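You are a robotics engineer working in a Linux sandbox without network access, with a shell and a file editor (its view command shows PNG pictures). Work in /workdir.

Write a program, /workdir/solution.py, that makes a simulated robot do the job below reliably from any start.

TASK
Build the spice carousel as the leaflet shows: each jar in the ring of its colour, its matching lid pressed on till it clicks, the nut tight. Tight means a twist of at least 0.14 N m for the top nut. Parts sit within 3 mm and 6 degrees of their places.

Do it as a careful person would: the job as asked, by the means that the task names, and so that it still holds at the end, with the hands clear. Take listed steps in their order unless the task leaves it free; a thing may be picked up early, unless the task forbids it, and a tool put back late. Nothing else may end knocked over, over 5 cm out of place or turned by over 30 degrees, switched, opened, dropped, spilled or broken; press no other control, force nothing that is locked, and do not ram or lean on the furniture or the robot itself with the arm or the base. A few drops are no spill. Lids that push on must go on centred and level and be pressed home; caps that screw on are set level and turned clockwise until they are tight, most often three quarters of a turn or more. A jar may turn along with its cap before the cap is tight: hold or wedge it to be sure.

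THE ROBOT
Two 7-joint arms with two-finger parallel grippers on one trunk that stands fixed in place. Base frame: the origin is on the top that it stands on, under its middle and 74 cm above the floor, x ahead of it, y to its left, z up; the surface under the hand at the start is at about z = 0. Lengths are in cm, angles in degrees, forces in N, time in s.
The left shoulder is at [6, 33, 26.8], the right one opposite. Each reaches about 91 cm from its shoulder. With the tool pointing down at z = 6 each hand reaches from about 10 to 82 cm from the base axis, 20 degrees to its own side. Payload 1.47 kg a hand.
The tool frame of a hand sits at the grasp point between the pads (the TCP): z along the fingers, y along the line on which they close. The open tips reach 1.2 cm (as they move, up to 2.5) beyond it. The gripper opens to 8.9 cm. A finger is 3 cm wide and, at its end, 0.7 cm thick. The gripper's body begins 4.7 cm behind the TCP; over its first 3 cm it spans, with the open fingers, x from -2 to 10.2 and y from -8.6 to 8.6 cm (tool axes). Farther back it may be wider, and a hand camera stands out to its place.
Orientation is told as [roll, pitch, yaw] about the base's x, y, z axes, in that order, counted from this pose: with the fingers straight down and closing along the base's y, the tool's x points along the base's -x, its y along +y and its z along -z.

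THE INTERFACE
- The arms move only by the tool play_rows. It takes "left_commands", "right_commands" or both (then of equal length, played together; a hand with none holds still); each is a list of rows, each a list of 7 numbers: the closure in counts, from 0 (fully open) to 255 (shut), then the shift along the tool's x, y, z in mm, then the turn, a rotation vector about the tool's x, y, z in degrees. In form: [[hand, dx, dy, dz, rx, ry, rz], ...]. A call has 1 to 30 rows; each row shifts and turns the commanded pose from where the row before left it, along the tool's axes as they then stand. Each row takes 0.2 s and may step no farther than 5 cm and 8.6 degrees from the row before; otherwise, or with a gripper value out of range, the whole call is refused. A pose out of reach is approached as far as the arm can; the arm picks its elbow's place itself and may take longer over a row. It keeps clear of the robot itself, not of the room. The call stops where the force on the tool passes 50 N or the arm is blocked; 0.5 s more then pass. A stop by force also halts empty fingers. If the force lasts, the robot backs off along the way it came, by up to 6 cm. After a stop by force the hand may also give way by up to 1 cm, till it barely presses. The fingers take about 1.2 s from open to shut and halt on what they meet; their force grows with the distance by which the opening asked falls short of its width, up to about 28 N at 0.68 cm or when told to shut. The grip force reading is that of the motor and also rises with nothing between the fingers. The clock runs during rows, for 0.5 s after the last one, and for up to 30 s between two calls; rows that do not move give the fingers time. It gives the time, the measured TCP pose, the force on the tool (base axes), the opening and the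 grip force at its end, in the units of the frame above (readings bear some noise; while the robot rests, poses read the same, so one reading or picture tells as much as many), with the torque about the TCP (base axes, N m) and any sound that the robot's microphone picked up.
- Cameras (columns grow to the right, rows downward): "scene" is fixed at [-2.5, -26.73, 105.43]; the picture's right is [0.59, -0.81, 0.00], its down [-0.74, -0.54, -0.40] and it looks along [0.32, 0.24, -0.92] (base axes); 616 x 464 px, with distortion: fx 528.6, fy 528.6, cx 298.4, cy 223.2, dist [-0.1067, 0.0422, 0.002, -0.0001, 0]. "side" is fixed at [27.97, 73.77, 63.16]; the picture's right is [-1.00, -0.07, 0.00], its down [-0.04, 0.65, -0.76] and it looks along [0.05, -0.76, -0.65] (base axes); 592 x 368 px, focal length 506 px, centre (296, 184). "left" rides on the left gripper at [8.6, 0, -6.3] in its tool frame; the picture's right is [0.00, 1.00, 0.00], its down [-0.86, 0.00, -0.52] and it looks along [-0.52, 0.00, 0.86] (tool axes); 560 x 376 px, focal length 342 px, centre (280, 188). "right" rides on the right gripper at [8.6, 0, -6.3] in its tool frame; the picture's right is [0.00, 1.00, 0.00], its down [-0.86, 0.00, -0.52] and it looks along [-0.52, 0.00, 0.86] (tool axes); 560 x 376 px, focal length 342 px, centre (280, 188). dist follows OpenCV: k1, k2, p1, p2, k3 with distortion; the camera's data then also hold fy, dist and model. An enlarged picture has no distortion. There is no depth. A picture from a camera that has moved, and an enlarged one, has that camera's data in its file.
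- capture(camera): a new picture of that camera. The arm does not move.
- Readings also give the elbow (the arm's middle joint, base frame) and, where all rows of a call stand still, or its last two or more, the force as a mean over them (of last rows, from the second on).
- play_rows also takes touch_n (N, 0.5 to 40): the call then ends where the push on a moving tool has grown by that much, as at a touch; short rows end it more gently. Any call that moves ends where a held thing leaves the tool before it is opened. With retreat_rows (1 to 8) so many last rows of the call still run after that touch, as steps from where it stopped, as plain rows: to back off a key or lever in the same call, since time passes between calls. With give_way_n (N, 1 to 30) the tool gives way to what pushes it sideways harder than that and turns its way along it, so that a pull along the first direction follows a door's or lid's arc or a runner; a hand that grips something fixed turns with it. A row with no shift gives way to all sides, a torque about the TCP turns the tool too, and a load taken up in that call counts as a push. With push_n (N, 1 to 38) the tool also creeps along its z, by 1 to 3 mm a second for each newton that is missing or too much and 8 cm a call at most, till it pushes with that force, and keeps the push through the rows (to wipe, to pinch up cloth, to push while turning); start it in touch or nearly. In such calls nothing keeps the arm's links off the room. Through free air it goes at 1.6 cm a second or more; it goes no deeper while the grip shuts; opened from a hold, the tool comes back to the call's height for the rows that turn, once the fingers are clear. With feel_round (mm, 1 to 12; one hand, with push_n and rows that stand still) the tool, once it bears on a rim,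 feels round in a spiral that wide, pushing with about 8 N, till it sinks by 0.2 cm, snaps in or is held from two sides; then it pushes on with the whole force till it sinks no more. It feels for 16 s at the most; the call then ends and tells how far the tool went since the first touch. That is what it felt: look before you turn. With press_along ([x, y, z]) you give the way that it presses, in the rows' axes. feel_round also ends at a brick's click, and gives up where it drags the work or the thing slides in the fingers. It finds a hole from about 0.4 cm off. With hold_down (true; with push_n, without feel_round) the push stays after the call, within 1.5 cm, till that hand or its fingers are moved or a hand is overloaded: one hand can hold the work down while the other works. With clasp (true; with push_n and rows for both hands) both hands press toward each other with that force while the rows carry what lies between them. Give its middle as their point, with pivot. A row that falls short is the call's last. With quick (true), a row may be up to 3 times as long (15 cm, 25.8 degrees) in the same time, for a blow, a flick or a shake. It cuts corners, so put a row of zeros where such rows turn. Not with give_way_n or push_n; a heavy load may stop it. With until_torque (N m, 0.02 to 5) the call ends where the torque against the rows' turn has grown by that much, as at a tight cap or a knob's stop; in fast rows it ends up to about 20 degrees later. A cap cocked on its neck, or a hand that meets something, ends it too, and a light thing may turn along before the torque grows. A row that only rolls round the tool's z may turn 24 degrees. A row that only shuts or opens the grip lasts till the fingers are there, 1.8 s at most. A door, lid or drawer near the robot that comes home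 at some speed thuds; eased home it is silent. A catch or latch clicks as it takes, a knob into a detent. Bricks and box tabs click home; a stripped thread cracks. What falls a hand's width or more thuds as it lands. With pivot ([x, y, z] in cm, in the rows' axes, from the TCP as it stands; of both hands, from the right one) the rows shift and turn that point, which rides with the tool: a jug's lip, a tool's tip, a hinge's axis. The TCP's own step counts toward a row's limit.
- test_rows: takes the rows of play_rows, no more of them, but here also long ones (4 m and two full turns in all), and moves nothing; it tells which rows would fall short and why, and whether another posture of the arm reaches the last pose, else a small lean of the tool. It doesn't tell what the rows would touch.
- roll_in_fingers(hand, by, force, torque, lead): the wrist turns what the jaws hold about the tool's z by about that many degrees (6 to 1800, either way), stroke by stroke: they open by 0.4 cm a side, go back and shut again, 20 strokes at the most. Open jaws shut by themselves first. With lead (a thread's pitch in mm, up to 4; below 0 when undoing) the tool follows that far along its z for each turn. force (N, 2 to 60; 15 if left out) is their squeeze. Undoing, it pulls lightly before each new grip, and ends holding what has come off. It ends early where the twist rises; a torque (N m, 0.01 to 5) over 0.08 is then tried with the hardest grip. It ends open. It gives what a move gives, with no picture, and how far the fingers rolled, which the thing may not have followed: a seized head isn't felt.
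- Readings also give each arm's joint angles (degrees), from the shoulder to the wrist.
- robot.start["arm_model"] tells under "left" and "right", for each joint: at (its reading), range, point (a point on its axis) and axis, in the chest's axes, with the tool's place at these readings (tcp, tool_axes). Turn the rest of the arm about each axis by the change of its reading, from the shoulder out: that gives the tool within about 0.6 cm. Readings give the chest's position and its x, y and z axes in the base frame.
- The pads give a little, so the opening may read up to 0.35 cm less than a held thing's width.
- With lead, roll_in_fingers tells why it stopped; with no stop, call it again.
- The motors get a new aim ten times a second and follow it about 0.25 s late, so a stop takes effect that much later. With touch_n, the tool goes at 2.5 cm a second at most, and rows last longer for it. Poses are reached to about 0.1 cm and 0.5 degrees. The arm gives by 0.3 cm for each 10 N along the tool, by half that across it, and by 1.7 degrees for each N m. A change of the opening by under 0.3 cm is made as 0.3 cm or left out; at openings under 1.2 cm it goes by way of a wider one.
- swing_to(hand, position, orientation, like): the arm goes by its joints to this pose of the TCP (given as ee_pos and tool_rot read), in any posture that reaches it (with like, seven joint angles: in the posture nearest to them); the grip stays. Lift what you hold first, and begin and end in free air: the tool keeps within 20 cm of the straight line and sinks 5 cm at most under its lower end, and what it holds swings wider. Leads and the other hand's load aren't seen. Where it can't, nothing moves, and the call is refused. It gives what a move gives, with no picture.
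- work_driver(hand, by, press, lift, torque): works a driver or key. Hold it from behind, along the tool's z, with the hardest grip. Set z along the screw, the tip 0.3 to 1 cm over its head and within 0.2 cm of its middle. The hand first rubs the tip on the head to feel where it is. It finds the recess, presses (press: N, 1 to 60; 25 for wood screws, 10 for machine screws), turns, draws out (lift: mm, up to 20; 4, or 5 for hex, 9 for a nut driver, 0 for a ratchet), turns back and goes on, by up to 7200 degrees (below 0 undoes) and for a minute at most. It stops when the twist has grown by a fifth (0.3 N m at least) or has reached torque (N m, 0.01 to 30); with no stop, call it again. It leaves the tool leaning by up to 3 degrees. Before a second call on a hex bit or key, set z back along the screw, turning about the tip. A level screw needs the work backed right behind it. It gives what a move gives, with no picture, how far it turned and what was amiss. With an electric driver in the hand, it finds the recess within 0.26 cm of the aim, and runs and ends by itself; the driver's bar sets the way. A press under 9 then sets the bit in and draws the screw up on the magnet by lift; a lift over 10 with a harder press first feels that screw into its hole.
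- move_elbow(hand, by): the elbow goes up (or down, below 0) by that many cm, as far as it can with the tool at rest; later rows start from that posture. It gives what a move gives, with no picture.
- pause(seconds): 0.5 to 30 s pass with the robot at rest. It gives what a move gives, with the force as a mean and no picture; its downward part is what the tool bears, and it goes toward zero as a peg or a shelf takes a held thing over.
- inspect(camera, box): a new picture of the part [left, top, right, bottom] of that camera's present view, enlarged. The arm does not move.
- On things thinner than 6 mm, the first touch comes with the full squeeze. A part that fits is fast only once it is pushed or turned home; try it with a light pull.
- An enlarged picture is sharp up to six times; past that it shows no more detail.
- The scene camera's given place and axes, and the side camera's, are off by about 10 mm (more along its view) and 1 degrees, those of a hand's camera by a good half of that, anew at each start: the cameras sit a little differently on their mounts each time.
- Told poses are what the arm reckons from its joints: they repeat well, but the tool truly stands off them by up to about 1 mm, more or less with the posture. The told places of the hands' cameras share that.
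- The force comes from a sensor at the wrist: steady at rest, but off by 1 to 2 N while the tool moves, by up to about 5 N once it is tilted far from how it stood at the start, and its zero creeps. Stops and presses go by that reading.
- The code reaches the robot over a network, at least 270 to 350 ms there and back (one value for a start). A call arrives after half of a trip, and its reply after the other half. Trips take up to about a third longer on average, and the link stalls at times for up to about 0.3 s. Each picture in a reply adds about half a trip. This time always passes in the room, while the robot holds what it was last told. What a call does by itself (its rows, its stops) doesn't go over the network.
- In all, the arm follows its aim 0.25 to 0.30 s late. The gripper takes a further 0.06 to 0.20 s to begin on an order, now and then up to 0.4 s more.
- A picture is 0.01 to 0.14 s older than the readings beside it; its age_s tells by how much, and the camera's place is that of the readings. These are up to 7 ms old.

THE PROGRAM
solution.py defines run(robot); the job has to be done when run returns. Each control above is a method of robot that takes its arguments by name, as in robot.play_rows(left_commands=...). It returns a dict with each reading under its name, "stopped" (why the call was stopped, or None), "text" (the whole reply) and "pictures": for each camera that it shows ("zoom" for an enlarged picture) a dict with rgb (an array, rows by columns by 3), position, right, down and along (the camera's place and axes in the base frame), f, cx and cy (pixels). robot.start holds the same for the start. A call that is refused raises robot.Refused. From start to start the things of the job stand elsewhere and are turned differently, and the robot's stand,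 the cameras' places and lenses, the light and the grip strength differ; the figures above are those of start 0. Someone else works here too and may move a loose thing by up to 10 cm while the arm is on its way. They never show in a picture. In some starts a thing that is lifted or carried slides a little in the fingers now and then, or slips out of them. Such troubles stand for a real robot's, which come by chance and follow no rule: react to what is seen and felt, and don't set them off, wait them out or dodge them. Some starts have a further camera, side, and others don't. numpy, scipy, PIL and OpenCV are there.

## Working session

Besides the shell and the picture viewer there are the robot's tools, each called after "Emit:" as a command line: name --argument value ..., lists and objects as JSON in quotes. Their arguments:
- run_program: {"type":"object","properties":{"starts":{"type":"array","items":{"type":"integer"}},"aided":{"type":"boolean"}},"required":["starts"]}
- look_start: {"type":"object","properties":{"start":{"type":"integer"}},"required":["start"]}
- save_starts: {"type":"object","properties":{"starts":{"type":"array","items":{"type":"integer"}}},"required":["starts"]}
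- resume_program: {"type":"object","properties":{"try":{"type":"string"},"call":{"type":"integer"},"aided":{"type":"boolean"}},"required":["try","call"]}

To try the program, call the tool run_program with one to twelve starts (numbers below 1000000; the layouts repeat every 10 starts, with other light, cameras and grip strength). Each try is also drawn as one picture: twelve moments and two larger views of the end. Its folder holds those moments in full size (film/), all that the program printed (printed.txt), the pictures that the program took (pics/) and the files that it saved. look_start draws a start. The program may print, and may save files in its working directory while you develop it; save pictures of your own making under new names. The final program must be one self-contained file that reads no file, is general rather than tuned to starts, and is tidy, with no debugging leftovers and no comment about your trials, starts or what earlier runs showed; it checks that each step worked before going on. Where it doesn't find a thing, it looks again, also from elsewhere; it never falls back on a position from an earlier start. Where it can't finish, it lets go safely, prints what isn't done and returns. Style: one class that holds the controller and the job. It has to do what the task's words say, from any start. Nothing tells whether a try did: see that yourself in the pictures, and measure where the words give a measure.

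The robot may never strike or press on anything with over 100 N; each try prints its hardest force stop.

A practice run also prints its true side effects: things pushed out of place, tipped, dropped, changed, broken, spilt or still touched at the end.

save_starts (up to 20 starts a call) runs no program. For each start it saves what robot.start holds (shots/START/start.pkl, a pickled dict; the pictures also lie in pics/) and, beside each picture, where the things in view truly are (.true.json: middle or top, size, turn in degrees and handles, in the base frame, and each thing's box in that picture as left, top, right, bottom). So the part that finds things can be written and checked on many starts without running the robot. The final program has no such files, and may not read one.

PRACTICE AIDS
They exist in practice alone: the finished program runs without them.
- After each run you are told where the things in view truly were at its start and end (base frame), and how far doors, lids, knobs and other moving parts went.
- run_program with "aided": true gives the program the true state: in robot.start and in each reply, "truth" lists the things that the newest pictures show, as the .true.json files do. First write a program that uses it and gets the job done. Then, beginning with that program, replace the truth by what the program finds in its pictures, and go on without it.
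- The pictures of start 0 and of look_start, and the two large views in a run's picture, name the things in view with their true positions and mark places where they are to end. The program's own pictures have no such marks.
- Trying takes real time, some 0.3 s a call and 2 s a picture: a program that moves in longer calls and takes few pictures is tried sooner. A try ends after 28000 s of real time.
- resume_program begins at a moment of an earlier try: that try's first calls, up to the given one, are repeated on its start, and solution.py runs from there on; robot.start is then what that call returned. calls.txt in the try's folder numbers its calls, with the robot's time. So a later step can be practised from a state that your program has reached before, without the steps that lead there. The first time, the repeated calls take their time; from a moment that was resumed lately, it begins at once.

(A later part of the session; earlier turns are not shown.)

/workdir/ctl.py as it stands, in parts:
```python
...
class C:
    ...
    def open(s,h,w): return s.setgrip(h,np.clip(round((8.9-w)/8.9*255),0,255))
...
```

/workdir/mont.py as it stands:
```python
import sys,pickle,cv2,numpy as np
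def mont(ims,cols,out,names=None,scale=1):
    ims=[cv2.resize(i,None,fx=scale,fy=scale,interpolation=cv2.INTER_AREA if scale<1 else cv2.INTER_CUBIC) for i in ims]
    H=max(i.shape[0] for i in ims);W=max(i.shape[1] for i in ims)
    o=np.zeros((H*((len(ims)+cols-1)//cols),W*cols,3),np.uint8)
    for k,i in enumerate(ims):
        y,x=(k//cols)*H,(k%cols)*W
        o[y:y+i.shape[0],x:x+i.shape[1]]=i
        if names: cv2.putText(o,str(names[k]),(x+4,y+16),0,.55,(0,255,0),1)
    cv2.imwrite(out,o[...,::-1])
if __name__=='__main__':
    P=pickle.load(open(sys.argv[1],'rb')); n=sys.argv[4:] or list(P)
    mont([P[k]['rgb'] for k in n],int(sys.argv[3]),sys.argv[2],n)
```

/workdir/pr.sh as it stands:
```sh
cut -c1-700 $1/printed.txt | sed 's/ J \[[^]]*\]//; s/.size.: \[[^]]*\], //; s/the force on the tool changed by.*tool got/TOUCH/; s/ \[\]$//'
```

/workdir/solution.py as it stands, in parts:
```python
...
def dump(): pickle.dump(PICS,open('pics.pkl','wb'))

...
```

```bash
cd /workdir; bash pr.sh runs/007_start0 | cut -c1-330 | tail -22; bash pr.sh runs/011_start0 | cut -c1-300 | head -20
```

```text
   TRUE top nut {'centre': [39.8, -11.7, 17.9], 'yaw': -41.0, 'tilt': 0, 'foot_top_z': [16.1, 19.6]}
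   TRUE carousel foot {'centre': [39.8, -11.7, 8.4], 'yaw': -7.0, 'tilt': 0, 'foot_top_z': [0.0, 16.7]}
roll 221.0 right [39.85, -11.78, 19.97] [0.5, -0.4, 80.5] err [0.05, 0.07, -0.28] F [-0.2, 0.0, -0.3] T [0.0, -0.04, -0.02] op 5.24 0.1 ['fingers rolled: 720.0', 'strokes: 5']
['fingers rolled: 720.0'] ['chest position', 'chest axes', 'fingers rolled', 'strokes', 'truth', 'pictures']
   TRUE top nut {'centre': [39.8, -11.7, 17.6], 'yaw': -41.0, 'tilt': 0, 'foot_top_z': [15.9, 19.4]}
   TRUE carousel foot {'centre': [39.8, -11.7, 8.4], 'yaw': -7.0, 'tilt': 0, 'foot_top_z': [0.0, 16.7]}
   TRUE spice turntable {'centre': [39.9, -11.7, 4.8], 'yaw': -30.0, 'tilt': 0, 'foot_top_z': [2.8, 6.8]}
roll 274.8 right [39.8, -11.76, 19.78] [-0.3, -0.5, 80.2] err [0.0, 0.09, -0.47] F [-0.1, 0.0, 0.1] T [0.0, -0.03, -0.02] op 5.24 0.0 ['fingers rolled: 720.0', 'strokes: 5']
['fingers rolled: 720.0'] ['chest position', 'chest axes', 'fingers rolled', 'strokes', 'truth', 'pictures']
   TRUE top nut {'centre': [39.8, -11.7, 17.4], 'yaw': -41.0, 'tilt': 0, 'foot_top_z': [15.6, 19.1]}
   TRUE carousel foot {'centre': [39.8, -11.7, 8.4], 'yaw': -7.0, 'tilt': 0, 'foot_top_z': [0.0, 16.7]}
   TRUE spice turntable {'centre': [39.9, -11.7, 4.8], 'yaw': -30.0, 'tilt': 0, 'foot_top_z': [2.8, 6.8]}
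roll 335.7 right [39.81, -11.79, 19.58] [-1.0, 0.7, 144.8] err [0.01, 0.06, -0.67] F [0.2, -0.2, 0.3] T [0.02, 0.03, -0.01] op 5.29 0.1 ['fingers rolled: 671.0', 'strokes: 6', 'stopped: the twist at the wrist rose to the torque asked for']
['fingers rolled: 671.0'] ['chest position', 'chest axes', 'fingers rolled', 'strokes', 'truth', 'pictures']
   TRUE top nut {'centre': [39.8, -11.7, 17.1], 'yaw': -37.0, 'tilt': 0, 'foot_top_z': [15.4, 18.9]}
   TRUE carousel foot {'centre': [39.8, -11.7, 8.4], 'yaw': -7.0, 'tilt': 0, 'foot_top_z': [0.0, 16.7]}
   TRUE spice turntable {'centre': [39.9, -11.7, 4.8], 'yaw': -30.0, 'tilt': 0, 'foot_top_z': [2.8, 6.8]}
roll 349.7 right [39.83, -11.81, 19.59] [-0.8, 0.9, 140.4] err [0.03, 0.04, -0.66] F [0.0, -0.2, 0.4] T [0.03, -0.01, -0.01] op 5.35 0.1 ['fingers rolled: 1.0', 'strokes: 2', 'stopped: the twist at the wrist rose to the torque asked for']
['fingers rolled: 1.0'] ['chest position', 'chest axes', 'fingers rolled', 'strokes', 'truth', 'pictures']
   TRUE top nut {'centre': [39.8, -11.7, 17.1], 'yaw': -38.0, 'tilt': 0, 'foot_top_z': [15.4, 18.9]}
   TRUE carousel foot {'centre': [39.8, -11.7, 8.4], 'yaw': -7.0, 'tilt': 0, 'foot_top_z': [0.0, 16.7]}
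   TRUE spice turntable {'centre': [39.9, -11.7, 4.8], 'yaw': -30.0, 'tilt': 0, 'foot_top_z': [2.8, 6.8]}
press 12 423.2 left [35.64, -18.93, 13.09] [-0.3, 0.2, 59.6] err [0.15, -0.18, -0.12] F [-0.8, -0.2, 10.9] T [0.14, 0.06, 0.0] op 4.48 27.3
    [('red jar lid', [35.5, -19.0, 11.3], 1), ('cayenne jar', [35.5, -18.9, 7.4], 2), ('top nut', [39.8, -11.7, 17.1], 0)]
press 16 425.6 left [35.71, -19.01, 13.05] [-0.4, 0.4, 59.6] err [0.22, -0.26, -0.16] F [-1.3, 0.9, 15.9] T [0.14, 0.12, 0.01] op 4.48 27.6
    [('red jar lid', [35.6, -19.1, 11.3], 1), ('cayenne jar', [35.6, -19.0, 7.4], 2), ('top nut', [39.8, -11.7, 17.1], 0)]
press 20 427.9 left [35.72, -19.09, 13.02] [-0.7, 0.5, 59.6] err [0.23, -0.34, -0.19] F [0.0, 0.9, 19.4] T [0.05, 0.09, 0.0] op 4.48 28.1
    [('red jar lid', [35.6, -19.2, 11.2], 1), ('cayenne jar', [35.7, -19.0, 7.4], 2), ('top nut', [39.8, -11.7, 17.1], 0)]
press 24 430.3 left [35.82, -19.11, 12.9] [-0.6, 0.8, 59.8] err [0.33, -0.36, -0.31] F [-0.6, 2.6, 24.0] T [0.17, 0.24, 0.06] op 4.48 27.6 ['heard: snap']
    [('red jar lid', [35.7, -19.2, 11.2], 2), ('cayenne jar', [35.8, -19.1, 7.4], 2), ('top nut', [39.8, -11.7, 17.1], 0)]
press 28 432.7 left [35.88, -19.18, 12.94] [-0.8, 1.0, 59.8] err [0.39, -0.43, -0.27] F [-0.5, 2.5, 27.5] T [0.16, 0.25, 0.06] op 4.48 28.0
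    [('red jar lid', [35.8, -19.3, 11.2], 2), ('cayenne jar', [35.8, -19.2, 7.4], 2), ('top nut', [39.8, -11.7, 17.1], 0)]
press 32 435.1 left [35.97, -19.29, 12.84] [-1.2, 1.1, 59.8] err [0.48, -0.54, -0.37] F [-0.4, 2.3, 30.9] T [0.15, 0.16, 0.05] op 4.48 27.6
    [('red jar lid', [35.9, -19.4, 11.2], 2), ('cayenne jar', [35.9, -19.2, 7.4], 2), ('top nut', [39.8, -11.8, 17.1], 0)]
press 36 437.5 left [36.02, -19.37, 12.34] [-1.3, 1.2, 59.8] err [0.53, -0.62, -0.87] F [0.0, 2.1, 32.7] T [0.12, 0.19, 0.02] op 4.45 27.3
    [('red jar lid', [35.9, -19.5, 11.2], 2), ('cayenne jar', [36.0, -19.3, 7.4], 2), ('top nut', [39.8, -11.8, 17.1], 0)]
back 439.6 left [36.01, -19.4, 11.72] [-1.3, 1.2, 59.9] err [0.52, -0.65, -1.49] F [0.3, 1.2, 30.1] T [0.1, 0.2, 0.04] op 4.45 26.9
back 440.7 left [36.0, -19.39, 11.72] [-1.4, 1.2, 59.9] err [0.51, -0.64, -1.49] F [0.5, 0.5, 29.3] T [0.1, 0.19, 0.02] op 4.45 27.1
back 441.8 left [35.98, -19.38, 11.72] [-1.4, 1.1, 59.9] err [0.49, -0.63, -1.49] F [1.1, -0.1, 26.7] T [0.06, 0.15, -0.01] op 4.45 27.0
    [('red jar lid', [35.9, -19.4, 11.2], 2), ('cayenne jar', [36.0, -19.3, 7.4], 2), ('top nut', [39.8, -11.7, 17.1], 0)]
grip 444.2 left [35.97, -19.37, 11.68] [-1.3, 1.1, 59.8] err [0.48, -0.62, -1.53] F [0.3, -0.3, -0.2] T [0.05, 0.05, 0.0] op 5.32 0.0
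up 445.8 left [35.51, -18.61, 17.44] [0.1, 0.2, 59.9] err [0.02, 0.14, 4.23] F [0.5, 0.1, -0.2] T [-0.02, 0.08, 0.0] op 5.32 0.1
```

```bash
cd /workdir; python3 mont.py runs/003_start0/pics.pkl view/a.png 3 g_side g_front43 g_front89; python3 - <<'E'
import pickle,cv2
from mont import mont
ims=[]
for n in range(20):
    s=pickle.load(open('shots/%d/start.pkl'%n,'rb'))
    ims.append(s['pictures']['left']['rgb'])
mont(ims,5,'view/b.png',list(range(20)),.65)
E
```

```text
(no output)
```

View /workdir/view/a.png

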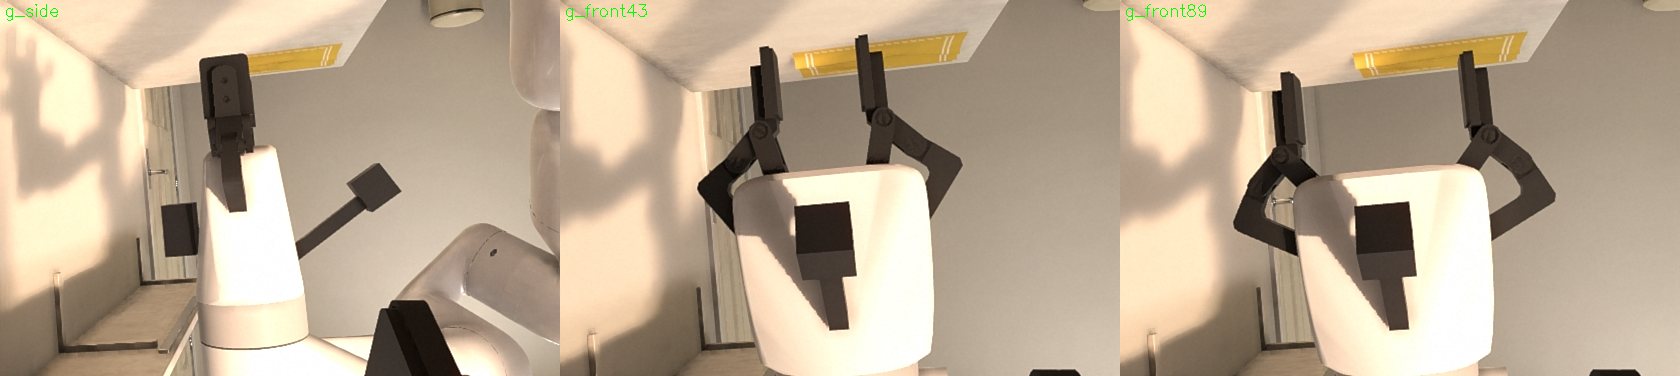

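View /workdir/view/b.png

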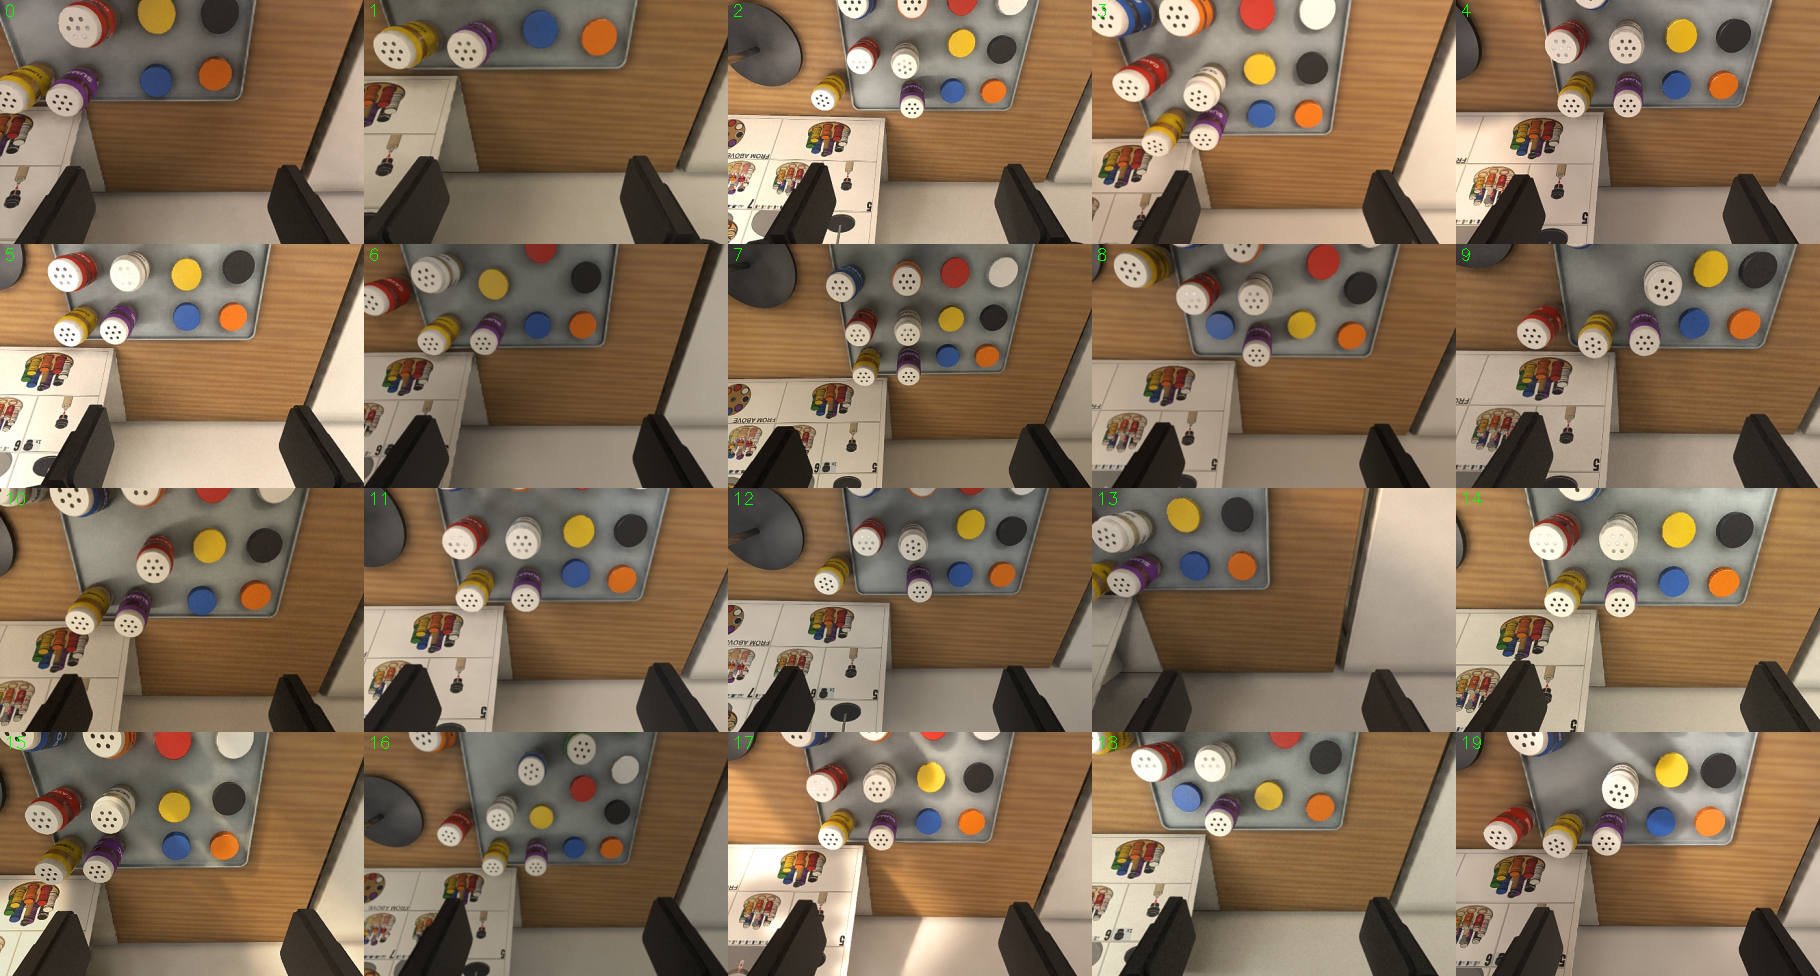

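```bash
mkdir -p /workdir/src && cd /workdir && cat > src/collect.py <<'E'
import numpy as np, cv2, pickle, time
from scipy.spatial.transform import Rotation
SIDE={'left':1,'right':-1}
SHOULDER={'left':np.array([6.,33.]),'right':np.array([6.,-33.])}
LENS=np.array([8.6,0,-6.3]); GAZE=np.array([-.516,0,.857])
def wrap(a): return (a+180)%360-180
def axes(pose): return Rotation.from_euler('xyz',pose[...,3:],degrees=True).as_matrix()@np.diag([-1.,1,-1])
def bearing(hand,p):
    d=p[...,:2]-SHOULDER[hand]; return np.degrees(np.arctan2(d[...,1],d[...,0]))
class J:
    def __init__(s,robot):
        s.robot=robot; s.state=robot.start; s.closure={'left':0,'right':0}; s.P=[]
    def pose(s,hand):
        pose=np.r_[s.state[hand+'_ee_pos'],s.state[hand+'_tool_rot']]
        g=bearing(hand,pose)+SIDE[hand]*(s.state[hand+'_joint angles'][6]+160)
        pose[5]=g+wrap(pose[5]-g); return pose
    def path(s,hand,poses,step,turn):
        out=[s.pose(hand)]
        for goal in poses:
            a=out[-1]; t=np.linspace(0,1,101); line=a+t[:,None]*(goal-a); b=bearing(hand,line)
            line[:,5]+=b-(b[0]+t*(b[-1]-b[0]))
            d=np.diff(line,axis=0); cost=np.r_[0,np.cumsum(np.maximum(np.linalg.norm(d[:,:3],axis=1)/step,np.linalg.norm(d[:,3:],axis=1)/turn)+1e-9)]
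            at=np.linspace(0,cost[-1],int(np.ceil(cost[-1]))+1)[1:]
            out+=list(np.array([np.interp(at,cost,c) for c in line.T]).T)
        return np.array(out)
    def rows(s,hand,path):
        R=axes(path)
        return [[s.closure[hand]]+(10*(q-p)[:3]@A).tolist()+Rotation.from_matrix(A.T@B).as_rotvec(degrees=True).tolist() for p,q,A,B in zip(path,path[1:],R,R[1:])]
    def move(s,hand,*poses,step=4.5,turn=8.):
        rows=s.rows(hand,s.path(hand,[np.array(p,float) for p in poses],step,turn))
        for i in range(0,len(rows),30):
            s.state=s.robot.play_rows(**{hand+'_commands':rows[i:i+30]})
            bad=s.state['stopped'] or 'out of reach' in s.state['text']
            if bad: print('BAD',[l for l in s.state['text'].split('\n') if 'reach' in l or 'stopped' in l]); break
        print(s.state['time_s'],hand,s.pose(hand).round(1).tolist(),(s.pose(hand)-poses[-1]).round(2).tolist(),[round(j) for j in s.state[hand+'_joint angles']])
    def viewpoint(s,target,dist,yaw,tilt):
        pose=np.array([0,0,0,0,tilt,yaw],float); pose[:3]=np.r_[target,0][:3]-axes(pose)@(LENS+dist*GAZE); return pose
    def look(s,hand,name):
        r=s.robot.capture(camera=hand)
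        s.P.append(dict(r['pictures'][hand],hand=hand,name=name,pose=s.pose(hand),opening=s.state[hand+'_opening'],truth=r.get('truth')))
def run(robot):
    j=J(robot); t0=time.time()
    L=[((30,28),44,15,20),((28,8),46,70,20),((20,14),42,150,15),((30,20),42,230,20),((37,14),32,160,0)]
    R=[((36,-15),44,-5,20),((28,-32),46,-90,20),((22,-38),40,-180,10),((32,-30),40,-260,15),((38,-38),30,-170,0),((37,-12),34,-90,5)]
    j.move('left',j.viewpoint(*L[0])); j.look('left','L0')
    for k,v in enumerate(R): j.move('right',j.viewpoint(*v)); j.look('right','R%d'%k)
    j.move('right',(30,-50,32,0,0,-120))
    for k,v in enumerate(L[1:]): j.move('left',j.viewpoint(*v)); j.look('left','L%d'%(k+1))
    pickle.dump(j.P,open('pics.pkl','wb')); print('real',time.time()-t0)
E
cp src/collect.py solution.py; python3 - <<'E'
exec(open('/workdir/src/collect.py').read())
class R: start={}
j=J(R)
L=[((30,28),44,15,20),((28,8),46,70,20),((20,14),42,150,15),((30,20),42,230,20),((37,14),32,160,0)]
Rr=[((36,-15),44,-5,20),((28,-32),46,-90,20),((22,-38),40,-180,10),((32,-30),40,-260,15),((38,-38),30,-170,0),((37,-12),34,-90,5)]
for h,V in(('left',L),('right',Rr)):
    for v in V:
        p=j.viewpoint(*v); w=p[:3]-24.7*axes(p)[:,2]; print(h,p.round(1),'wrist',w.round(1),'rel',round(p[5]-bearing(h,w)),'d',np.linalg.norm(w-np.r_[SHOULDER[h],26.8]).round(1))
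E
```

```text
left [27.6 27.4 34.3  0.  20.  15. ] wrist [35.7 29.5 57.5] rel 22 d 42.9
left [27.   5.3 36.3  0.  20.  70. ] wrist [29.9 13.2 59.5] rel 110 d 45.1
left [ 24.3  11.5  32.1   0.   15.  150. ] wrist [18.7 14.7 55.9] rel 205 d 36.7
left [ 31.4  21.6  32.4   0.   20.  230. ] wrist [25.9 15.2 55.6] rel 272 d 39.3
left [ 44.4  11.3  21.1   0.    0.  160. ] wrist [44.4 11.3 45.8] rel 189 d 48.1
right [ 33.5 -14.8  34.3   0.   20.   -5. ] wrist [ 41.9 -15.5  57.5] rel -31 d 50.4
right [ 28.  -29.1  36.3   0.   20.  -90. ] wrist [ 28.  -37.6  59.5] rel -78 d 39.7
right [  29.   -38.    29.6    0.    10.  -180. ] wrist [ 24.7 -38.   54. ] rel -165 d 33.4
right [  32.8  -34.3   30.1    0.    15.  -260. ] wrist [ 31.7 -28.   54. ] rel -271 d 37.7
right [  44.8  -36.8   19.4    0.     0.  -170. ] wrist [ 44.8 -36.8  44.1] rel -164 d 42.6
right [ 37.   -5.1  23.5   0.    5.  -90. ] wrist [37.  -7.2 48.1] rel -130 d 45.6
```

Emit:
run_program --starts '[2,13,6,17,5,14]' --aided true

```text
start 2: the program ran to its end; ended at 40 s after 23 calls; force stops 0; side effects: none; picture: runs/012_start2/film.png
truly, at the start (base frame, cm): carousel foot middle [36.2, -11.8, 8.4], turned 98.0 degrees; thrust washer middle [18.3, -32.5, 0.9], turned -96.0 degrees; spice turntable middle [32.9, -42.3, 2.4], turned -96.0 degrees; bamboo sleeve middle [17.0, -40.6, 4.6], turned -96.0 degrees; cayenne jar middle [36.4, 7.1, 4.4], turned -90.0 degrees; mace jar middle [28.8, 14.7, 4.4], turned -90.0 degrees; turmeric jar middle [42.8, 0.3, 4.0], turned 64.0 degrees; thyme jar middle [12.8, 9.2, 4.0], turned 36.0 degrees; poppy jar middle [28.8, 7.1, 4.4], turned -90.0 degrees; sumac jar middle [44.0, 14.7, 4.4], turned -90.0 degrees; nigella jar middle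 [21.4, 10.6, 4.4], turned -19.0 degrees; sesame jar middle [37.1, 13.6, 4.4], turned 125.0 degrees; top nut middle [16.2, -48.0, 2.2], turned -96.0 degrees; red jar lid middle [28.8, 22.3, 1.2], turned -90.0 degrees; orange jar lid middle [44.0, 29.9, 1.2], turned -90.0 degrees; yellow jar lid middle [35.3, 22.9, 1.2], turned -157.0 degrees
truly, at the end (base frame, cm): carousel foot middle [36.2, -11.8, 8.4], turned 98.0 degrees; thrust washer middle [18.3, -32.5, 0.9], turned -96.0 degrees; spice turntable middle [32.9, -42.3, 2.4], turned -96.0 degrees; bamboo sleeve middle [17.0, -40.6, 4.6], turned -96.0 degrees; cayenne jar middle [36.4, 7.1, 4.4], turned -90.0 degrees; mace jar middle [28.8, 14.7, 4.4], turned -90.0 degrees; turmeric jar middle [42.8, 0.3, 4.0], turned 64.0 degrees; thyme jar middle [12.8, 9.2, 4.0], turned 36.0 degrees; poppy jar middle [28.8, 7.1, 4.4], turned -90.0 degrees; sumac jar middle [44.0, 14.7, 4.4], turned -90.0 degrees; nigella jar middle [21.4, 10.6, 4.4], turned -19.0 degrees; sesame jar middle [37.1, 13.6, 4.4], turned 125.0 degrees; top nut middle [16.2, -48.0, 2.2], turned -96.0 degrees; red jar lid middle [28.8, 22.3, 1.2], turned -90.0 degrees; orange jar lid middle [44.0, 29.9, 1.2], turned -90.0 degrees; yellow jar lid middle [35.3, 22.9, 1.2], turned -157.0 degrees
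1.6 left [27.6, 27.3, 34.3, -0.2, 20.1, 14.9] [0.03, -0.01, -0.02, -0.2, 0.1, -0.1] [51, -42, -30, 127, -5, 105, -135]
3.6 right [33.5, -14.8, 34.4, -0.2, 19.9, -5.2] [0.04, -0.05, 0.08, -0.2, -0.1, -0.2] [86, -25, -48, 112, -4, 99, -132]
7.2 right [27.9, -29.1, 36.1, -0.1, 20.4, -90.1] [-0.06, 0.04, -0.16, -0.1, 0.4, -0.1] [39, -60, -26, 137, -4, 92, -67]
11.3 right [29.0, -38.0, 29.7, 0.3, 10.1, -179.8] [0.01, -0.02, 0.03, 0.3, 0.1, 0.2] [-1, -61, -8, 152, -7, 79, -5]
14.8 right [32.8, -34.4, 30.2, 0.1, 14.9, -260.0] [0.07, -0.03, 0.06, 0.1, -0.1, 0.0] [-27, -50, 25, 143, 5, 79, 70]
18.6 right [44.7, -36.8, 19.3, -0.3, -0.1, -170.0] [-0.07, -0.04, -0.1, -0.3, -0.1, 0.0] [-8, -13, 2, 136, 1, 57, -16]
22.5 right [36.9, -5.0, 23.4, 0.2, 4.7, -90.0] [-0.08, 0.09, -0.13, 0.2, -0.3, 0.0] [22, -13, 17, 130, 9, 60, -55]
26.8 right [30.1, -50.0, 32.0, 0.0, 0.0, -119.8] [0.12, 0.02, 0.02, 0.0, 0.0, 0.2] [-6, -40, -21, 133, -13, 84, -81]
29.2 left [27.0, 5.2, 36.3, 0.2, 20.0, 70.1] [0.02, -0.04, -0.02, 0.2, 0.0, 0.1] [44, -32, -3, 128, 18, 77, -71]
32.8 left [24.3, 11.5, 32.0, -0.3, 15.5, 150.0] [0.05, -0.02, -0.06, -0.3, 0.5, 0.0] [20, -58, 22, 146, 17, 74, 2]
36.3 left [31.4, 21.7, 32.4, -0.2, 19.5, 229.8] [0.01, 0.09, -0.0, -0.2, -0.5, -0.2] [-16, -57, 35, 139, 13, 81, 57]
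39.7 left [44.4, 11.3, 21.0, -0.3, -0.1, 160.0] [0.02, -0.02, -0.08, -0.3, -0.1, 0.0] [-8, -5, 36, 124, 3, 60, 7]
real 66.12097597122192

start 13: the program ran to its end; ended at 49 s after 24 calls; force stops 0; side effects: none; picture: runs/012_start13/film.png
truly, at the start (base frame, cm): carousel foot middle [39.1, -1.8, 8.4], turned -59.0 degrees; thrust washer middle [23.4, -30.8, 0.9], turned -164.0 degrees; spice turntable middle [40.0, -32.8, 2.4], turned -92.0 degrees; bamboo sleeve middle [13.8, -21.0, 4.2], turned -137.0 degrees; cayenne jar middle [41.4, 17.1, 4.4], turned -90.0 degrees; mace jar middle [33.8, 24.7, 4.4], turned -90.0 degrees; turmeric jar middle [50.1, 17.8, 4.4], turned 171.0 degrees; thyme jar middle [25.9, 19.6, 4.4], turned 120.0 degrees; poppy jar middle [33.8, 17.1, 4.4], turned -90.0 degrees; sumac jar middle [49.0, 24.7, 4.4], turned -90.0 degrees; nigella jar middle [16.0, 17.9, 4.0], turned 111.0 degrees; sesame jar middle [42.8, 25.2, 4.4], turned -75.0 degrees; top nut middle [23.7, -39.6, 2.2], turned -92.0 degrees; red jar lid middle [33.8, 32.3, 1.2], turned -90.0 degrees; orange jar lid middle [49.0, 39.9, 1.2], turned -90.0 degrees; yellow jar lid middle [41.4, 32.3, 1.2], turned -90.0 degrees
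truly, at the end (base frame, cm): carousel foot middle [39.1, -1.8, 8.4], turned -59.0 degrees; thrust washer middle [23.4, -30.8, 0.9], turned -164.0 degrees; spice turntable middle [40.0, -32.8, 2.4], turned -92.0 degrees; bamboo sleeve middle [13.8, -21.0, 4.2], turned -137.0 degrees; cayenne jar middle [41.4, 17.1, 4.4], turned -90.0 degrees; mace jar middle [33.8, 24.7, 4.4], turned -90.0 degrees; turmeric jar middle [50.1, 17.8, 4.4], turned 171.0 degrees; thyme jar middle [25.9, 19.6, 4.4], turned 120.0 degrees; poppy jar middle [33.8, 17.1, 4.4], turned -90.0 degrees; sumac jar middle [49.0, 24.7, 4.4], turned -90.0 degrees; nigella jar middle [16.0, 17.9, 4.0], turned 111.0 degrees; sesame jar middle [42.8, 25.2, 4.4], turned -75.0 degrees; top nut middle [23.7, -39.6, 2.2], turned -92.0 degrees; red jar lid middle [33.8, 32.3, 1.2], turned -90.0 degrees; orange jar lid middle [49.0, 39.9, 1.2], turned -90.0 degrees; yellow jar lid middle [41.4, 32.3, 1.2], turned -90.0 degrees
10.5 left [27.6, 27.3, 34.3, 0.0, 19.8, 14.7] [-0.01, -0.02, -0.01, 0.0, -0.2, -0.3] [38, -38, -22, 127, -1, 104, -143]
12.7 right [33.4, -14.8, 34.4, 0.1, 19.5, -4.8] [-0.06, -0.06, 0.06, 0.1, -0.5, 0.2] [25, -15, 0, 112, 10, 100, -149]
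16.4 right [28.0, -29.0, 36.3, -0.6, 19.8, -90.4] [-0.01, 0.09, -0.02, -0.6, -0.2, -0.4] [-1, -49, -6, 136, 15, 96, -93]
20.2 right [29.0, -38.0, 29.6, -0.1, 10.2, -180.1] [0.05, -0.01, 0.0, -0.1, 0.2, -0.1] [-37, -62, 13, 151, 17, 81, -31]
23.9 right [32.8, -34.3, 30.2, 0.2, 14.7, -260.0] [0.01, -0.02, 0.02, 0.2, -0.3, 0.0] [-63, -71, 42, 141, 30, 90, 42]
27.7 right [44.9, -36.8, 19.4, 0.0, 0.0, -169.7] [0.14, 0.03, 0.01, 0.0, 0.0, 0.3] [-60, -21, 51, 136, 19, 59, -31]
31.2 right [36.9, -5.0, 23.5, 0.2, 4.7, -90.0] [-0.12, 0.09, -0.06, 0.2, -0.3, 0.0] [-23, -24, 57, 129, 27, 65, -70]
35.7 right [30.0, -50.0, 31.9, 0.0, 0.0, -120.2] [-0.01, 0.0, -0.12, 0.0, 0.0, -0.2] [-43, -37, 5, 134, 3, 82, -99]
38.0 left [27.0, 5.2, 36.3, 0.4, 20.2, 70.0] [0.04, -0.05, 0.01, 0.4, 0.2, 0.0] [33, -32, 5, 128, 23, 80, -76]
41.6 left [24.3, 11.6, 32.0, 0.0, 15.2, 150.2] [0.01, 0.07, -0.06, 0.0, 0.2, 0.2] [10, -61, 26, 145, 24, 78, -5]
45.1 left [31.4, 21.6, 32.4, -0.1, 20.0, 230.1] [0.01, -0.08, 0.07, -0.1, 0.0, 0.1] [-27, -64, 40, 139, 21, 85, 49]
48.5 left [44.5, 11.3, 21.2, -0.2, 0.1, 159.8] [0.06, 0.05, 0.08, -0.2, 0.1, -0.2] [-27, -8, 55, 124, 7, 60, 4]
real 80.31378102302551

start 6: the program ran to its end; ended at 39 s after 23 calls; force stops 0; side effects: none; picture: runs/012_start6/film.png
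truly, at the start (base frame, cm): carousel foot middle [41.8, -14.2, 8.4], turned -176.0 degrees; thrust washer middle [16.2, -26.6, 0.5], turned -52.0 degrees; spice turntable middle [41.4, -38.0, 2.4], turned -90.0 degrees; bamboo sleeve middle [15.1, -40.3, 4.2], turned -13.0 degrees; cayenne jar middle [43.0, 0.5, 4.0], turned 72.0 degrees; mace jar middle [28.3, 0.5, 4.0], turned 49.0 degrees; turmeric jar middle [49.0, 7.1, 4.4], turned -90.0 degrees; thyme jar middle [30.0, 21.4, 4.4], turned 83.0 degrees; poppy jar middle [32.8, 14.5, 4.4], turned 51.0 degrees; sumac jar middle [49.0, 14.7, 4.4], turned -90.0 degrees; nigella jar middle [15.7, 8.1, 4.0], turned -29.0 degrees; sesame jar middle [40.0, 9.1, 4.4], turned 101.0 degrees; top nut middle [25.4, -45.5, 2.2], turned -90.0 degrees; red jar lid middle [37.0, 23.1, 1.2], turned 1.0 degrees; orange jar lid middle [49.0, 29.9, 1.2], turned -90.0 degrees; yellow jar lid middle [42.2, 15.7, 1.2], turned -86.0 degrees
truly, at the end (base frame, cm): carousel foot middle [41.8, -14.2, 8.4], turned -176.0 degrees; thrust washer middle [16.2, -26.6, 0.5], turned -52.0 degrees; spice turntable middle [41.4, -38.0, 2.4], turned -90.0 degrees; bamboo sleeve middle [15.1, -40.3, 4.2], turned -13.0 degrees; cayenne jar middle [43.0, 0.5, 4.0], turned 72.0 degrees; mace jar middle [28.3, 0.5, 4.0], turned 49.0 degrees; turmeric jar middle [49.0, 7.1, 4.4], turned -90.0 degrees; thyme jar middle [30.0, 21.4, 4.4], turned 83.0 degrees; poppy jar middle [32.8, 14.5, 4.4], turned 51.0 degrees; sumac jar middle [49.0, 14.7, 4.4], turned -90.0 degrees; nigella jar middle [15.7, 8.1, 4.0], turned -29.0 degrees; sesame jar middle [40.0, 9.1, 4.4], turned 101.0 degrees; top nut middle [25.4, -45.5, 2.2], turned -90.0 degrees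; red jar lid middle [37.0, 23.1, 1.2], turned 1.0 degrees; orange jar lid middle [49.0, 29.9, 1.2], turned -90.0 degrees; yellow jar lid middle [42.2, 15.7, 1.2], turned -86.0 degrees
1.6 left [27.6, 27.4, 34.4, -0.2, 19.8, 15.1] [-0.01, -0.0, 0.06, -0.2, -0.2, 0.1] [57, -44, -33, 127, -7, 105, -131]
3.6 right [33.5, -14.8, 34.4, 0.3, 19.8, -5.1] [0.03, -0.01, 0.01, 0.3, -0.2, -0.1] [86, -25, -48, 112, -4, 98, -132]
7.2 right [28.0, -29.2, 36.4, 0.1, 19.7, -90.1] [-0.03, -0.05, 0.13, 0.1, -0.3, -0.1] [39, -60, -26, 136, -4, 92, -66]
11.0 right [29.0, -38.0, 29.6, -0.1, 9.9, -180.0] [0.01, 0.03, -0.03, -0.1, -0.1, 0.0] [-1, -60, -8, 152, -6, 79, -5]
14.7 right [32.8, -34.3, 30.1, 0.3, 14.9, -259.8] [-0.0, 0.05, -0.07, 0.3, -0.1, 0.2] [-26, -50, 25, 143, 4, 79, 71]
18.5 right [44.8, -36.8, 19.5, 0.0, 0.2, -169.8] [-0.02, 0.01, 0.05, 0.0, 0.2, 0.2] [-7, -13, 1, 137, 0, 56, -16]
21.9 right [37.1, -5.0, 23.5, -0.1, 4.8, -90.0] [0.07, 0.09, -0.06, -0.1, -0.2, 0.0] [22, -13, 17, 130, 9, 60, -55]
25.7 right [29.9, -50.1, 32.0, 0.0, 0.0, -119.9] [-0.11, -0.09, -0.03, 0.0, 0.0, 0.1] [-5, -40, -21, 134, -14, 85, -81]
28.0 left [26.9, 5.3, 36.3, 0.0, 19.6, 70.0] [-0.12, 0.05, -0.02, 0.0, -0.4, 0.0] [51, -33, -7, 128, 14, 76, -68]
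31.7 left [24.3, 11.5, 32.0, 0.2, 15.2, 150.1] [0.05, 0.0, -0.12, 0.2, 0.2, 0.1] [25, -56, 18, 146, 14, 73, 5]
35.2 left [31.4, 21.6, 32.4, 0.0, 19.8, 230.0] [0.07, -0.03, 0.05, 0.0, -0.2, 0.0] [-11, -55, 33, 140, 9, 80, 61]
38.6 left [44.4, 11.2, 21.1, -0.2, -0.3, 159.5] [-0.07, -0.04, -0.02, -0.2, -0.3, -0.5] [-1, -5, 30, 124, 3, 60, 7]
real 65.74789261817932

start 17: the program ran to its end; ended at 40 s after 23 calls; force stops 0; side effects: none; picture: runs/012_start17/film.png
truly, at the start (base frame, cm): carousel foot middle [32.2, -10.3, 8.4], turned 124.0 degrees; thrust washer middle [25.2, -33.5, 0.9], turned 77.0 degrees; spice turntable middle [41.4, -38.0, 2.4], turned -90.0 degrees; bamboo sleeve middle [14.7, -28.1, 4.2], turned 140.0 degrees; cayenne jar middle [41.4, 7.1, 4.4], turned -90.0 degrees; mace jar middle [33.8, 14.7, 4.4], turned -90.0 degrees; turmeric jar middle [49.0, 7.1, 4.4], turned -90.0 degrees; thyme jar middle [25.9, 22.3, 4.4], turned 47.0 degrees; poppy jar middle [34.5, 5.6, 4.4], turned -152.0 degrees; sumac jar middle [49.0, 14.7, 4.4], turned -90.0 degrees; nigella jar middle [12.1, 5.3, 4.0], turned 57.0 degrees; sesame jar middle [41.4, 14.7, 4.4], turned -90.0 degrees; top nut middle [25.4, -45.5, 2.2], turned -90.0 degrees; red jar lid middle [33.8, 22.3, 1.2], turned -90.0 degrees; orange jar lid middle [49.0, 29.9, 1.2], turned -90.0 degrees; yellow jar lid middle [41.4, 22.3, 1.2], turned -90.0 degrees
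truly, at the end (base frame, cm): carousel foot middle [32.2, -10.3, 8.4], turned 124.0 degrees; thrust washer middle [25.2, -33.5, 0.9], turned 77.0 degrees; spice turntable middle [41.4, -38.0, 2.4], turned -90.0 degrees; bamboo sleeve middle [14.7, -28.1, 4.2], turned 140.0 degrees; cayenne jar middle [41.4, 7.1, 4.4], turned -90.0 degrees; mace jar middle [33.8, 14.7, 4.4], turned -90.0 degrees; turmeric jar middle [49.0, 7.1, 4.4], turned -90.0 degrees; thyme jar middle [25.9, 22.3, 4.4], turned 47.0 degrees; poppy jar middle [34.5, 5.6, 4.4], turned -152.0 degrees; sumac jar middle [49.0, 14.7, 4.4], turned -90.0 degrees; nigella jar middle [12.1, 5.3, 4.0], turned 57.0 degrees; sesame jar middle [41.4, 14.7, 4.4], turned -90.0 degrees; top nut middle [25.4, -45.5, 2.2], turned -90.0 degrees; red jar lid middle [33.8, 22.3, 1.2], turned -90.0 degrees; orange jar lid middle [49.0, 29.9, 1.2], turned -90.0 degrees; yellow jar lid middle [41.4, 22.3, 1.2], turned -90.0 degrees
1.6 left [27.5, 27.3, 34.3, -0.1, 19.6, 14.9] [-0.03, -0.06, 0.0, -0.1, -0.4, -0.1] [41, -39, -23, 127, -2, 104, -141]
3.5 right [33.5, -14.8, 34.4, -0.1, 19.7, -4.7] [0.01, 0.02, 0.06, -0.1, -0.3, 0.3] [84, -24, -47, 112, -3, 99, -133]
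7.1 right [27.9, -29.1, 36.2, -0.1, 20.2, -90.4] [-0.13, -0.02, -0.07, -0.1, 0.2, -0.4] [38, -60, -26, 137, -4, 92, -67]
10.9 right [29.0, -38.0, 29.6, 0.1, 9.7, -180.0] [-0.04, 0.04, -0.07, 0.1, -0.3, 0.0] [-2, -60, -8, 152, -6, 79, -6]
14.5 right [32.8, -34.4, 30.2, -0.2, 14.9, -260.1] [0.07, -0.03, 0.06, -0.2, -0.1, -0.1] [-28, -50, 26, 143, 6, 79, 70]
18.4 right [44.7, -36.8, 19.4, 0.0, -0.1, -169.9] [-0.05, 0.06, -0.03, 0.0, -0.1, 0.1] [-9, -13, 4, 136, 1, 57, -16]
22.0 right [37.0, -5.1, 23.5, -0.1, 4.8, -90.1] [-0.01, -0.03, -0.04, -0.1, -0.2, -0.1] [21, -13, 18, 130, 9, 60, -56]
26.4 right [30.2, -50.0, 31.9, 0.0, 0.3, -119.9] [0.17, 0.0, -0.13, 0.0, 0.3, 0.1] [-6, -39, -20, 134, -13, 84, -81]
28.6 left [27.1, 5.3, 36.3, 0.3, 20.1, 70.4] [0.08, 0.02, 0.03, 0.3, 0.1, 0.4] [35, -32, 4, 128, 21, 79, -74]
32.0 left [24.3, 11.6, 32.0, -0.2, 15.2, 150.1] [0.03, 0.05, -0.08, -0.2, 0.2, 0.1] [13, -60, 25, 146, 22, 77, -3]
35.6 left [31.4, 21.6, 32.4, 0.0, 19.7, 229.8] [0.06, -0.01, 0.03, 0.0, -0.3, -0.2] [-24, -62, 39, 139, 19, 83, 51]
39.0 left [44.5, 11.2, 21.2, 0.2, 0.0, 159.9] [0.06, -0.08, 0.04, 0.2, 0.0, -0.1] [-21, -6, 49, 124, 6, 60, 5]
real 69.95461297035217

start 5: the program ran to its end; ended at 40 s after 23 calls; force stops 0; side effects: none; picture: runs/012_start5/film.png
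truly, at the start (base frame, cm): carousel foot middle [37.8, -8.6, 8.4], turned 170.0 degrees; thrust washer middle [22.5, -32.9, 0.9], turned -92.0 degrees; spice turntable middle [37.8, -41.8, 2.4], turned -92.0 degrees; bamboo sleeve middle [21.7, -39.6, 4.6], turned -81.0 degrees; cayenne jar middle [41.4, 7.1, 4.4], turned -90.0 degrees; mace jar middle [33.0, 15.8, 4.4], turned -155.0 degrees; turmeric jar middle [49.1, 5.5, 4.4], turned -87.0 degrees; thyme jar middle [25.9, 6.4, 4.4], turned 1.0 degrees; poppy jar middle [32.2, 7.6, 4.4], turned 178.0 degrees; sumac jar middle [48.8, 12.0, 4.4], turned -26.0 degrees; nigella jar middle [17.7, 17.7, 4.0], turned -95.0 degrees; sesame jar middle [41.4, 14.7, 4.4], turned -90.0 degrees; top nut middle [21.5, -48.6, 2.2], turned -92.0 degrees; red jar lid middle [33.8, 22.3, 1.2], turned -90.0 degrees; orange jar lid middle [49.0, 29.9, 1.2], turned -90.0 degrees; yellow jar lid middle [42.4, 22.2, 1.2], turned 125.0 degrees
truly, at the end (base frame, cm): carousel foot middle [37.8, -8.6, 8.4], turned 170.0 degrees; thrust washer middle [22.5, -32.9, 0.9], turned -92.0 degrees; spice turntable middle [37.8, -41.8, 2.4], turned -92.0 degrees; bamboo sleeve middle [21.7, -39.6, 4.6], turned -81.0 degrees; cayenne jar middle [41.4, 7.1, 4.4], turned -90.0 degrees; mace jar middle [33.0, 15.8, 4.4], turned -155.0 degrees; turmeric jar middle [49.1, 5.5, 4.4], turned -87.0 degrees; thyme jar middle [25.9, 6.4, 4.4], turned 1.0 degrees; poppy jar middle [32.2, 7.6, 4.4], turned 178.0 degrees; sumac jar middle [48.8, 12.0, 4.4], turned -26.0 degrees; nigella jar middle [17.7, 17.7, 4.0], turned -95.0 degrees; sesame jar middle [41.4, 14.7, 4.4], turned -90.0 degrees; top nut middle [21.5, -48.6, 2.2], turned -92.0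 degrees; red jar lid middle [33.8, 22.3, 1.2], turned -90.0 degrees; orange jar lid middle [49.0, 29.9, 1.2], turned -90.0 degrees; yellow jar lid middle [42.4, 22.2, 1.2], turned 125.0 degrees
1.7 left [27.5, 27.3, 34.4, -0.1, 19.8, 15.1] [-0.08, -0.04, 0.01, -0.1, -0.2, 0.1] [59, -45, -34, 127, -8, 106, -130]
3.8 right [33.5, -14.8, 34.4, 0.0, 19.7, -4.9] [-0.04, -0.01, 0.02, 0.0, -0.3, 0.1] [83, -24, -46, 112, -3, 98, -133]
7.3 right [28.0, -29.1, 36.4, -0.4, 20.3, -90.3] [-0.02, 0.01, 0.06, -0.4, 0.3, -0.3] [38, -59, -26, 136, -3, 92, -68]
11.1 right [29.0, -38.1, 29.6, 0.4, 10.0, -179.8] [0.04, -0.07, -0.03, 0.4, 0.0, 0.2] [-2, -60, -7, 152, -6, 78, -6]
14.6 right [32.8, -34.3, 30.1, -0.3, 15.0, -260.2] [0.02, 0.06, -0.01, -0.3, 0.0, -0.2] [-27, -51, 26, 143, 6, 79, 70]
18.4 right [44.8, -36.8, 19.4, -0.4, -0.2, -169.9] [-0.03, -0.04, -0.02, -0.4, -0.2, 0.1] [-9, -13, 3, 136, 1, 57, -17]
22.1 right [37.0, -5.1, 23.4, 0.1, 4.7, -90.0] [-0.03, 0.01, -0.14, 0.1, -0.3, 0.0] [21, -13, 18, 130, 9, 60, -56]
26.4 right [30.2, -49.9, 32.0, -0.3, 0.0, -119.9] [0.15, 0.07, 0.03, -0.3, 0.0, 0.1] [-8, -39, -19, 133, -12, 84, -82]
28.6 left [27.0, 5.3, 36.4, -0.2, 19.9, 70.0] [-0.06, 0.02, 0.07, -0.2, -0.1, -0.0] [51, -33, -8, 128, 14, 76, -68]
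32.2 left [24.3, 11.6, 32.0, 0.0, 15.0, 149.7] [0.03, 0.02, -0.04, 0.0, 0.0, -0.3] [26, -56, 18, 146, 13, 73, 6]
35.7 left [31.4, 21.6, 32.3, 0.1, 19.5, 230.0] [-0.02, -0.01, -0.08, 0.1, -0.5, 0.0] [-10, -54, 32, 140, 8, 80, 62]
39.1 left [44.5, 11.3, 21.1, -0.2, -0.1, 159.8] [0.06, 0.02, -0.04, -0.2, -0.1, -0.2] [1, -5, 28, 124, 2, 60, 7]
real 66.46579456329346

start 14: the program ran to its end; ended at 43 s after 23 calls; force stops 0; side effects: none; picture: runs/012_start14/film.png
truly, at the start (base frame, cm): carousel foot middle [41.4, -14.3, 8.4], turned 84.0 degrees; thrust washer middle [23.2, -33.9, 0.9], turned -67.0 degrees; spice turntable middle [40.0, -37.5, 2.4], turned -88.0 degrees; bamboo sleeve middle [16.0, -34.3, 4.2], turned 135.0 degrees; cayenne jar middle [41.4, 7.1, 4.4], turned -90.0 degrees; mace jar middle [31.7, 0.6, 4.0], turned 3.0 degrees; turmeric jar middle [49.0, 7.1, 4.4], turned -90.0 degrees; thyme jar middle [10.8, 4.8, 4.0], turned 125.0 degrees; poppy jar middle [35.4, 11.0, 4.4], turned -173.0 degrees; sumac jar middle [49.0, 14.7, 4.4], turned -90.0 degrees; nigella jar middle [11.0, 12.6, 4.0], turned 39.0 degrees; sesame jar middle [41.4, 14.7, 4.4], turned -90.0 degrees; top nut middle [24.2, -45.5, 2.2], turned -88.0 degrees; red jar lid middle [33.8, 22.3, 1.2], turned -90.0 degrees; orange jar lid middle [49.0, 29.9, 1.2], turned -90.0 degrees; yellow jar lid middle [41.4, 22.3, 1.2], turned -90.0 degrees
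truly, at the end (base frame, cm): carousel foot middle [41.4, -14.3, 8.4], turned 84.0 degrees; thrust washer middle [23.2, -33.9, 0.9], turned -67.0 degrees; spice turntable middle [40.0, -37.5, 2.4], turned -88.0 degrees; bamboo sleeve middle [16.0, -34.3, 4.2], turned 135.0 degrees; cayenne jar middle [41.4, 7.1, 4.4], turned -90.0 degrees; mace jar middle [31.7, 0.6, 4.0], turned 3.0 degrees; turmeric jar middle [49.0, 7.1, 4.4], turned -90.0 degrees; thyme jar middle [10.8, 4.8, 4.0], turned 125.0 degrees; poppy jar middle [35.4, 11.0, 4.4], turned -173.0 degrees; sumac jar middle [49.0, 14.7, 4.4], turned -90.0 degrees; nigella jar middle [11.0, 12.6, 4.0], turned 39.0 degrees; sesame jar middle [41.4, 14.7, 4.4], turned -90.0 degrees; top nut middle [24.2, -45.5, 2.2], turned -88.0 degrees; red jar lid middle [33.8, 22.3, 1.2], turned -90.0 degrees; orange jar lid middle [49.0, 29.9, 1.2], turned -90.0 degrees; yellow jar lid middle [41.4, 22.3, 1.2], turned -90.0 degrees
1.9 left [27.6, 27.4, 34.4, -0.1, 20.0, 15.2] [-0.02, -0.0, 0.05, -0.1, 0.0, 0.2] [30, -36, -16, 127, 1, 104, -147]
5.5 right [33.6, -14.8, 34.3, -0.1, 19.7, -5.1] [0.1, -0.06, -0.01, -0.1, -0.3, -0.1] [-60, 54, 122, 110, -25, 107, -105]
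9.1 right [28.0, -29.1, 36.2, 0.0, 20.1, -89.9] [-0.01, -0.0, -0.06, 0.0, 0.1, 0.1] [-117, 73, 147, 136, -18, 97, -47]
12.9 right [29.0, -38.0, 29.6, 0.0, 9.9, -179.9] [0.03, 0.04, 0.0, 0.0, -0.1, 0.1] [-147, 70, 154, 150, -28, 88, 20]
17.3 right [32.7, -34.4, 30.2, 0.4, 15.0, -260.0] [-0.04, -0.04, 0.03, 0.4, 0.0, 0.0] [-138, 48, 159, 141, -29, 90, 109]
21.1 right [44.8, -36.8, 19.4, -0.1, 0.2, -170.1] [0.06, -0.02, 0.03, -0.1, 0.2, -0.1] [-104, 48, 111, 133, -46, 74, 21]
24.8 right [36.9, -5.1, 23.5, -0.1, 4.9, -89.7] [-0.13, 0.02, -0.07, -0.1, -0.1, 0.3] [-57, 44, 113, 127, -39, 73, -17]
29.1 right [29.9, -49.9, 32.0, 0.1, 0.1, -119.9] [-0.12, 0.06, 0.05, 0.1, 0.1, 0.1] [-118, 81, 139, 128, -48, 120, -35]
31.4 left [26.9, 5.3, 36.3, 0.2, 19.8, 70.1] [-0.07, 0.0, 0.03, 0.2, -0.2, 0.1] [25, -33, 11, 127, 25, 81, -78]
35.0 left [24.4, 11.5, 32.0, 0.0, 15.2, 150.1] [0.07, 0.0, -0.06, 0.0, 0.2, 0.1] [4, -64, 29, 145, 29, 80, -10]
38.6 left [31.4, 21.6, 32.3, 0.3, 19.7, 229.6] [0.04, 0.0, -0.08, 0.3, -0.3, -0.4] [-31, -68, 41, 139, 25, 86, 44]
42.1 left [44.4, 11.3, 21.0, -0.2, -0.3, 160.1] [-0.01, -0.02, -0.07, -0.2, -0.3, 0.1] [-42, -12, 69, 124, 12, 61, 0]
real 70.24816513061523
```

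```bash
cd /workdir; ls -la --time-style=full-iso runs/012_*/pics.pkl | awk '{print $7,$9}'; python3 - <<'E'
import pickle
from mont import mont
ims=[];names=[]
for s in (17,14):
    for p in pickle.load(open('runs/012_start%d/pics.pkl'%s,'rb')): ims.append(p['rgb']); names.append('%d %s'%(s,p['name']))
mont(ims[:11]+ims[14:15],4,'view/a.png',names[:11]+names[14:15],.85)
E
```

```text
09:37:23.263653745 runs/012_start13/pics.pkl
09:37:38.343280766 runs/012_start14/pics.pkl
09:37:12.915279694 runs/012_start17/pics.pkl
09:37:32.995280541 runs/012_start2/pics.pkl
09:37:09.423279546 runs/012_start5/pics.pkl
09:37:08.807279520 runs/012_start6/pics.pkl
```

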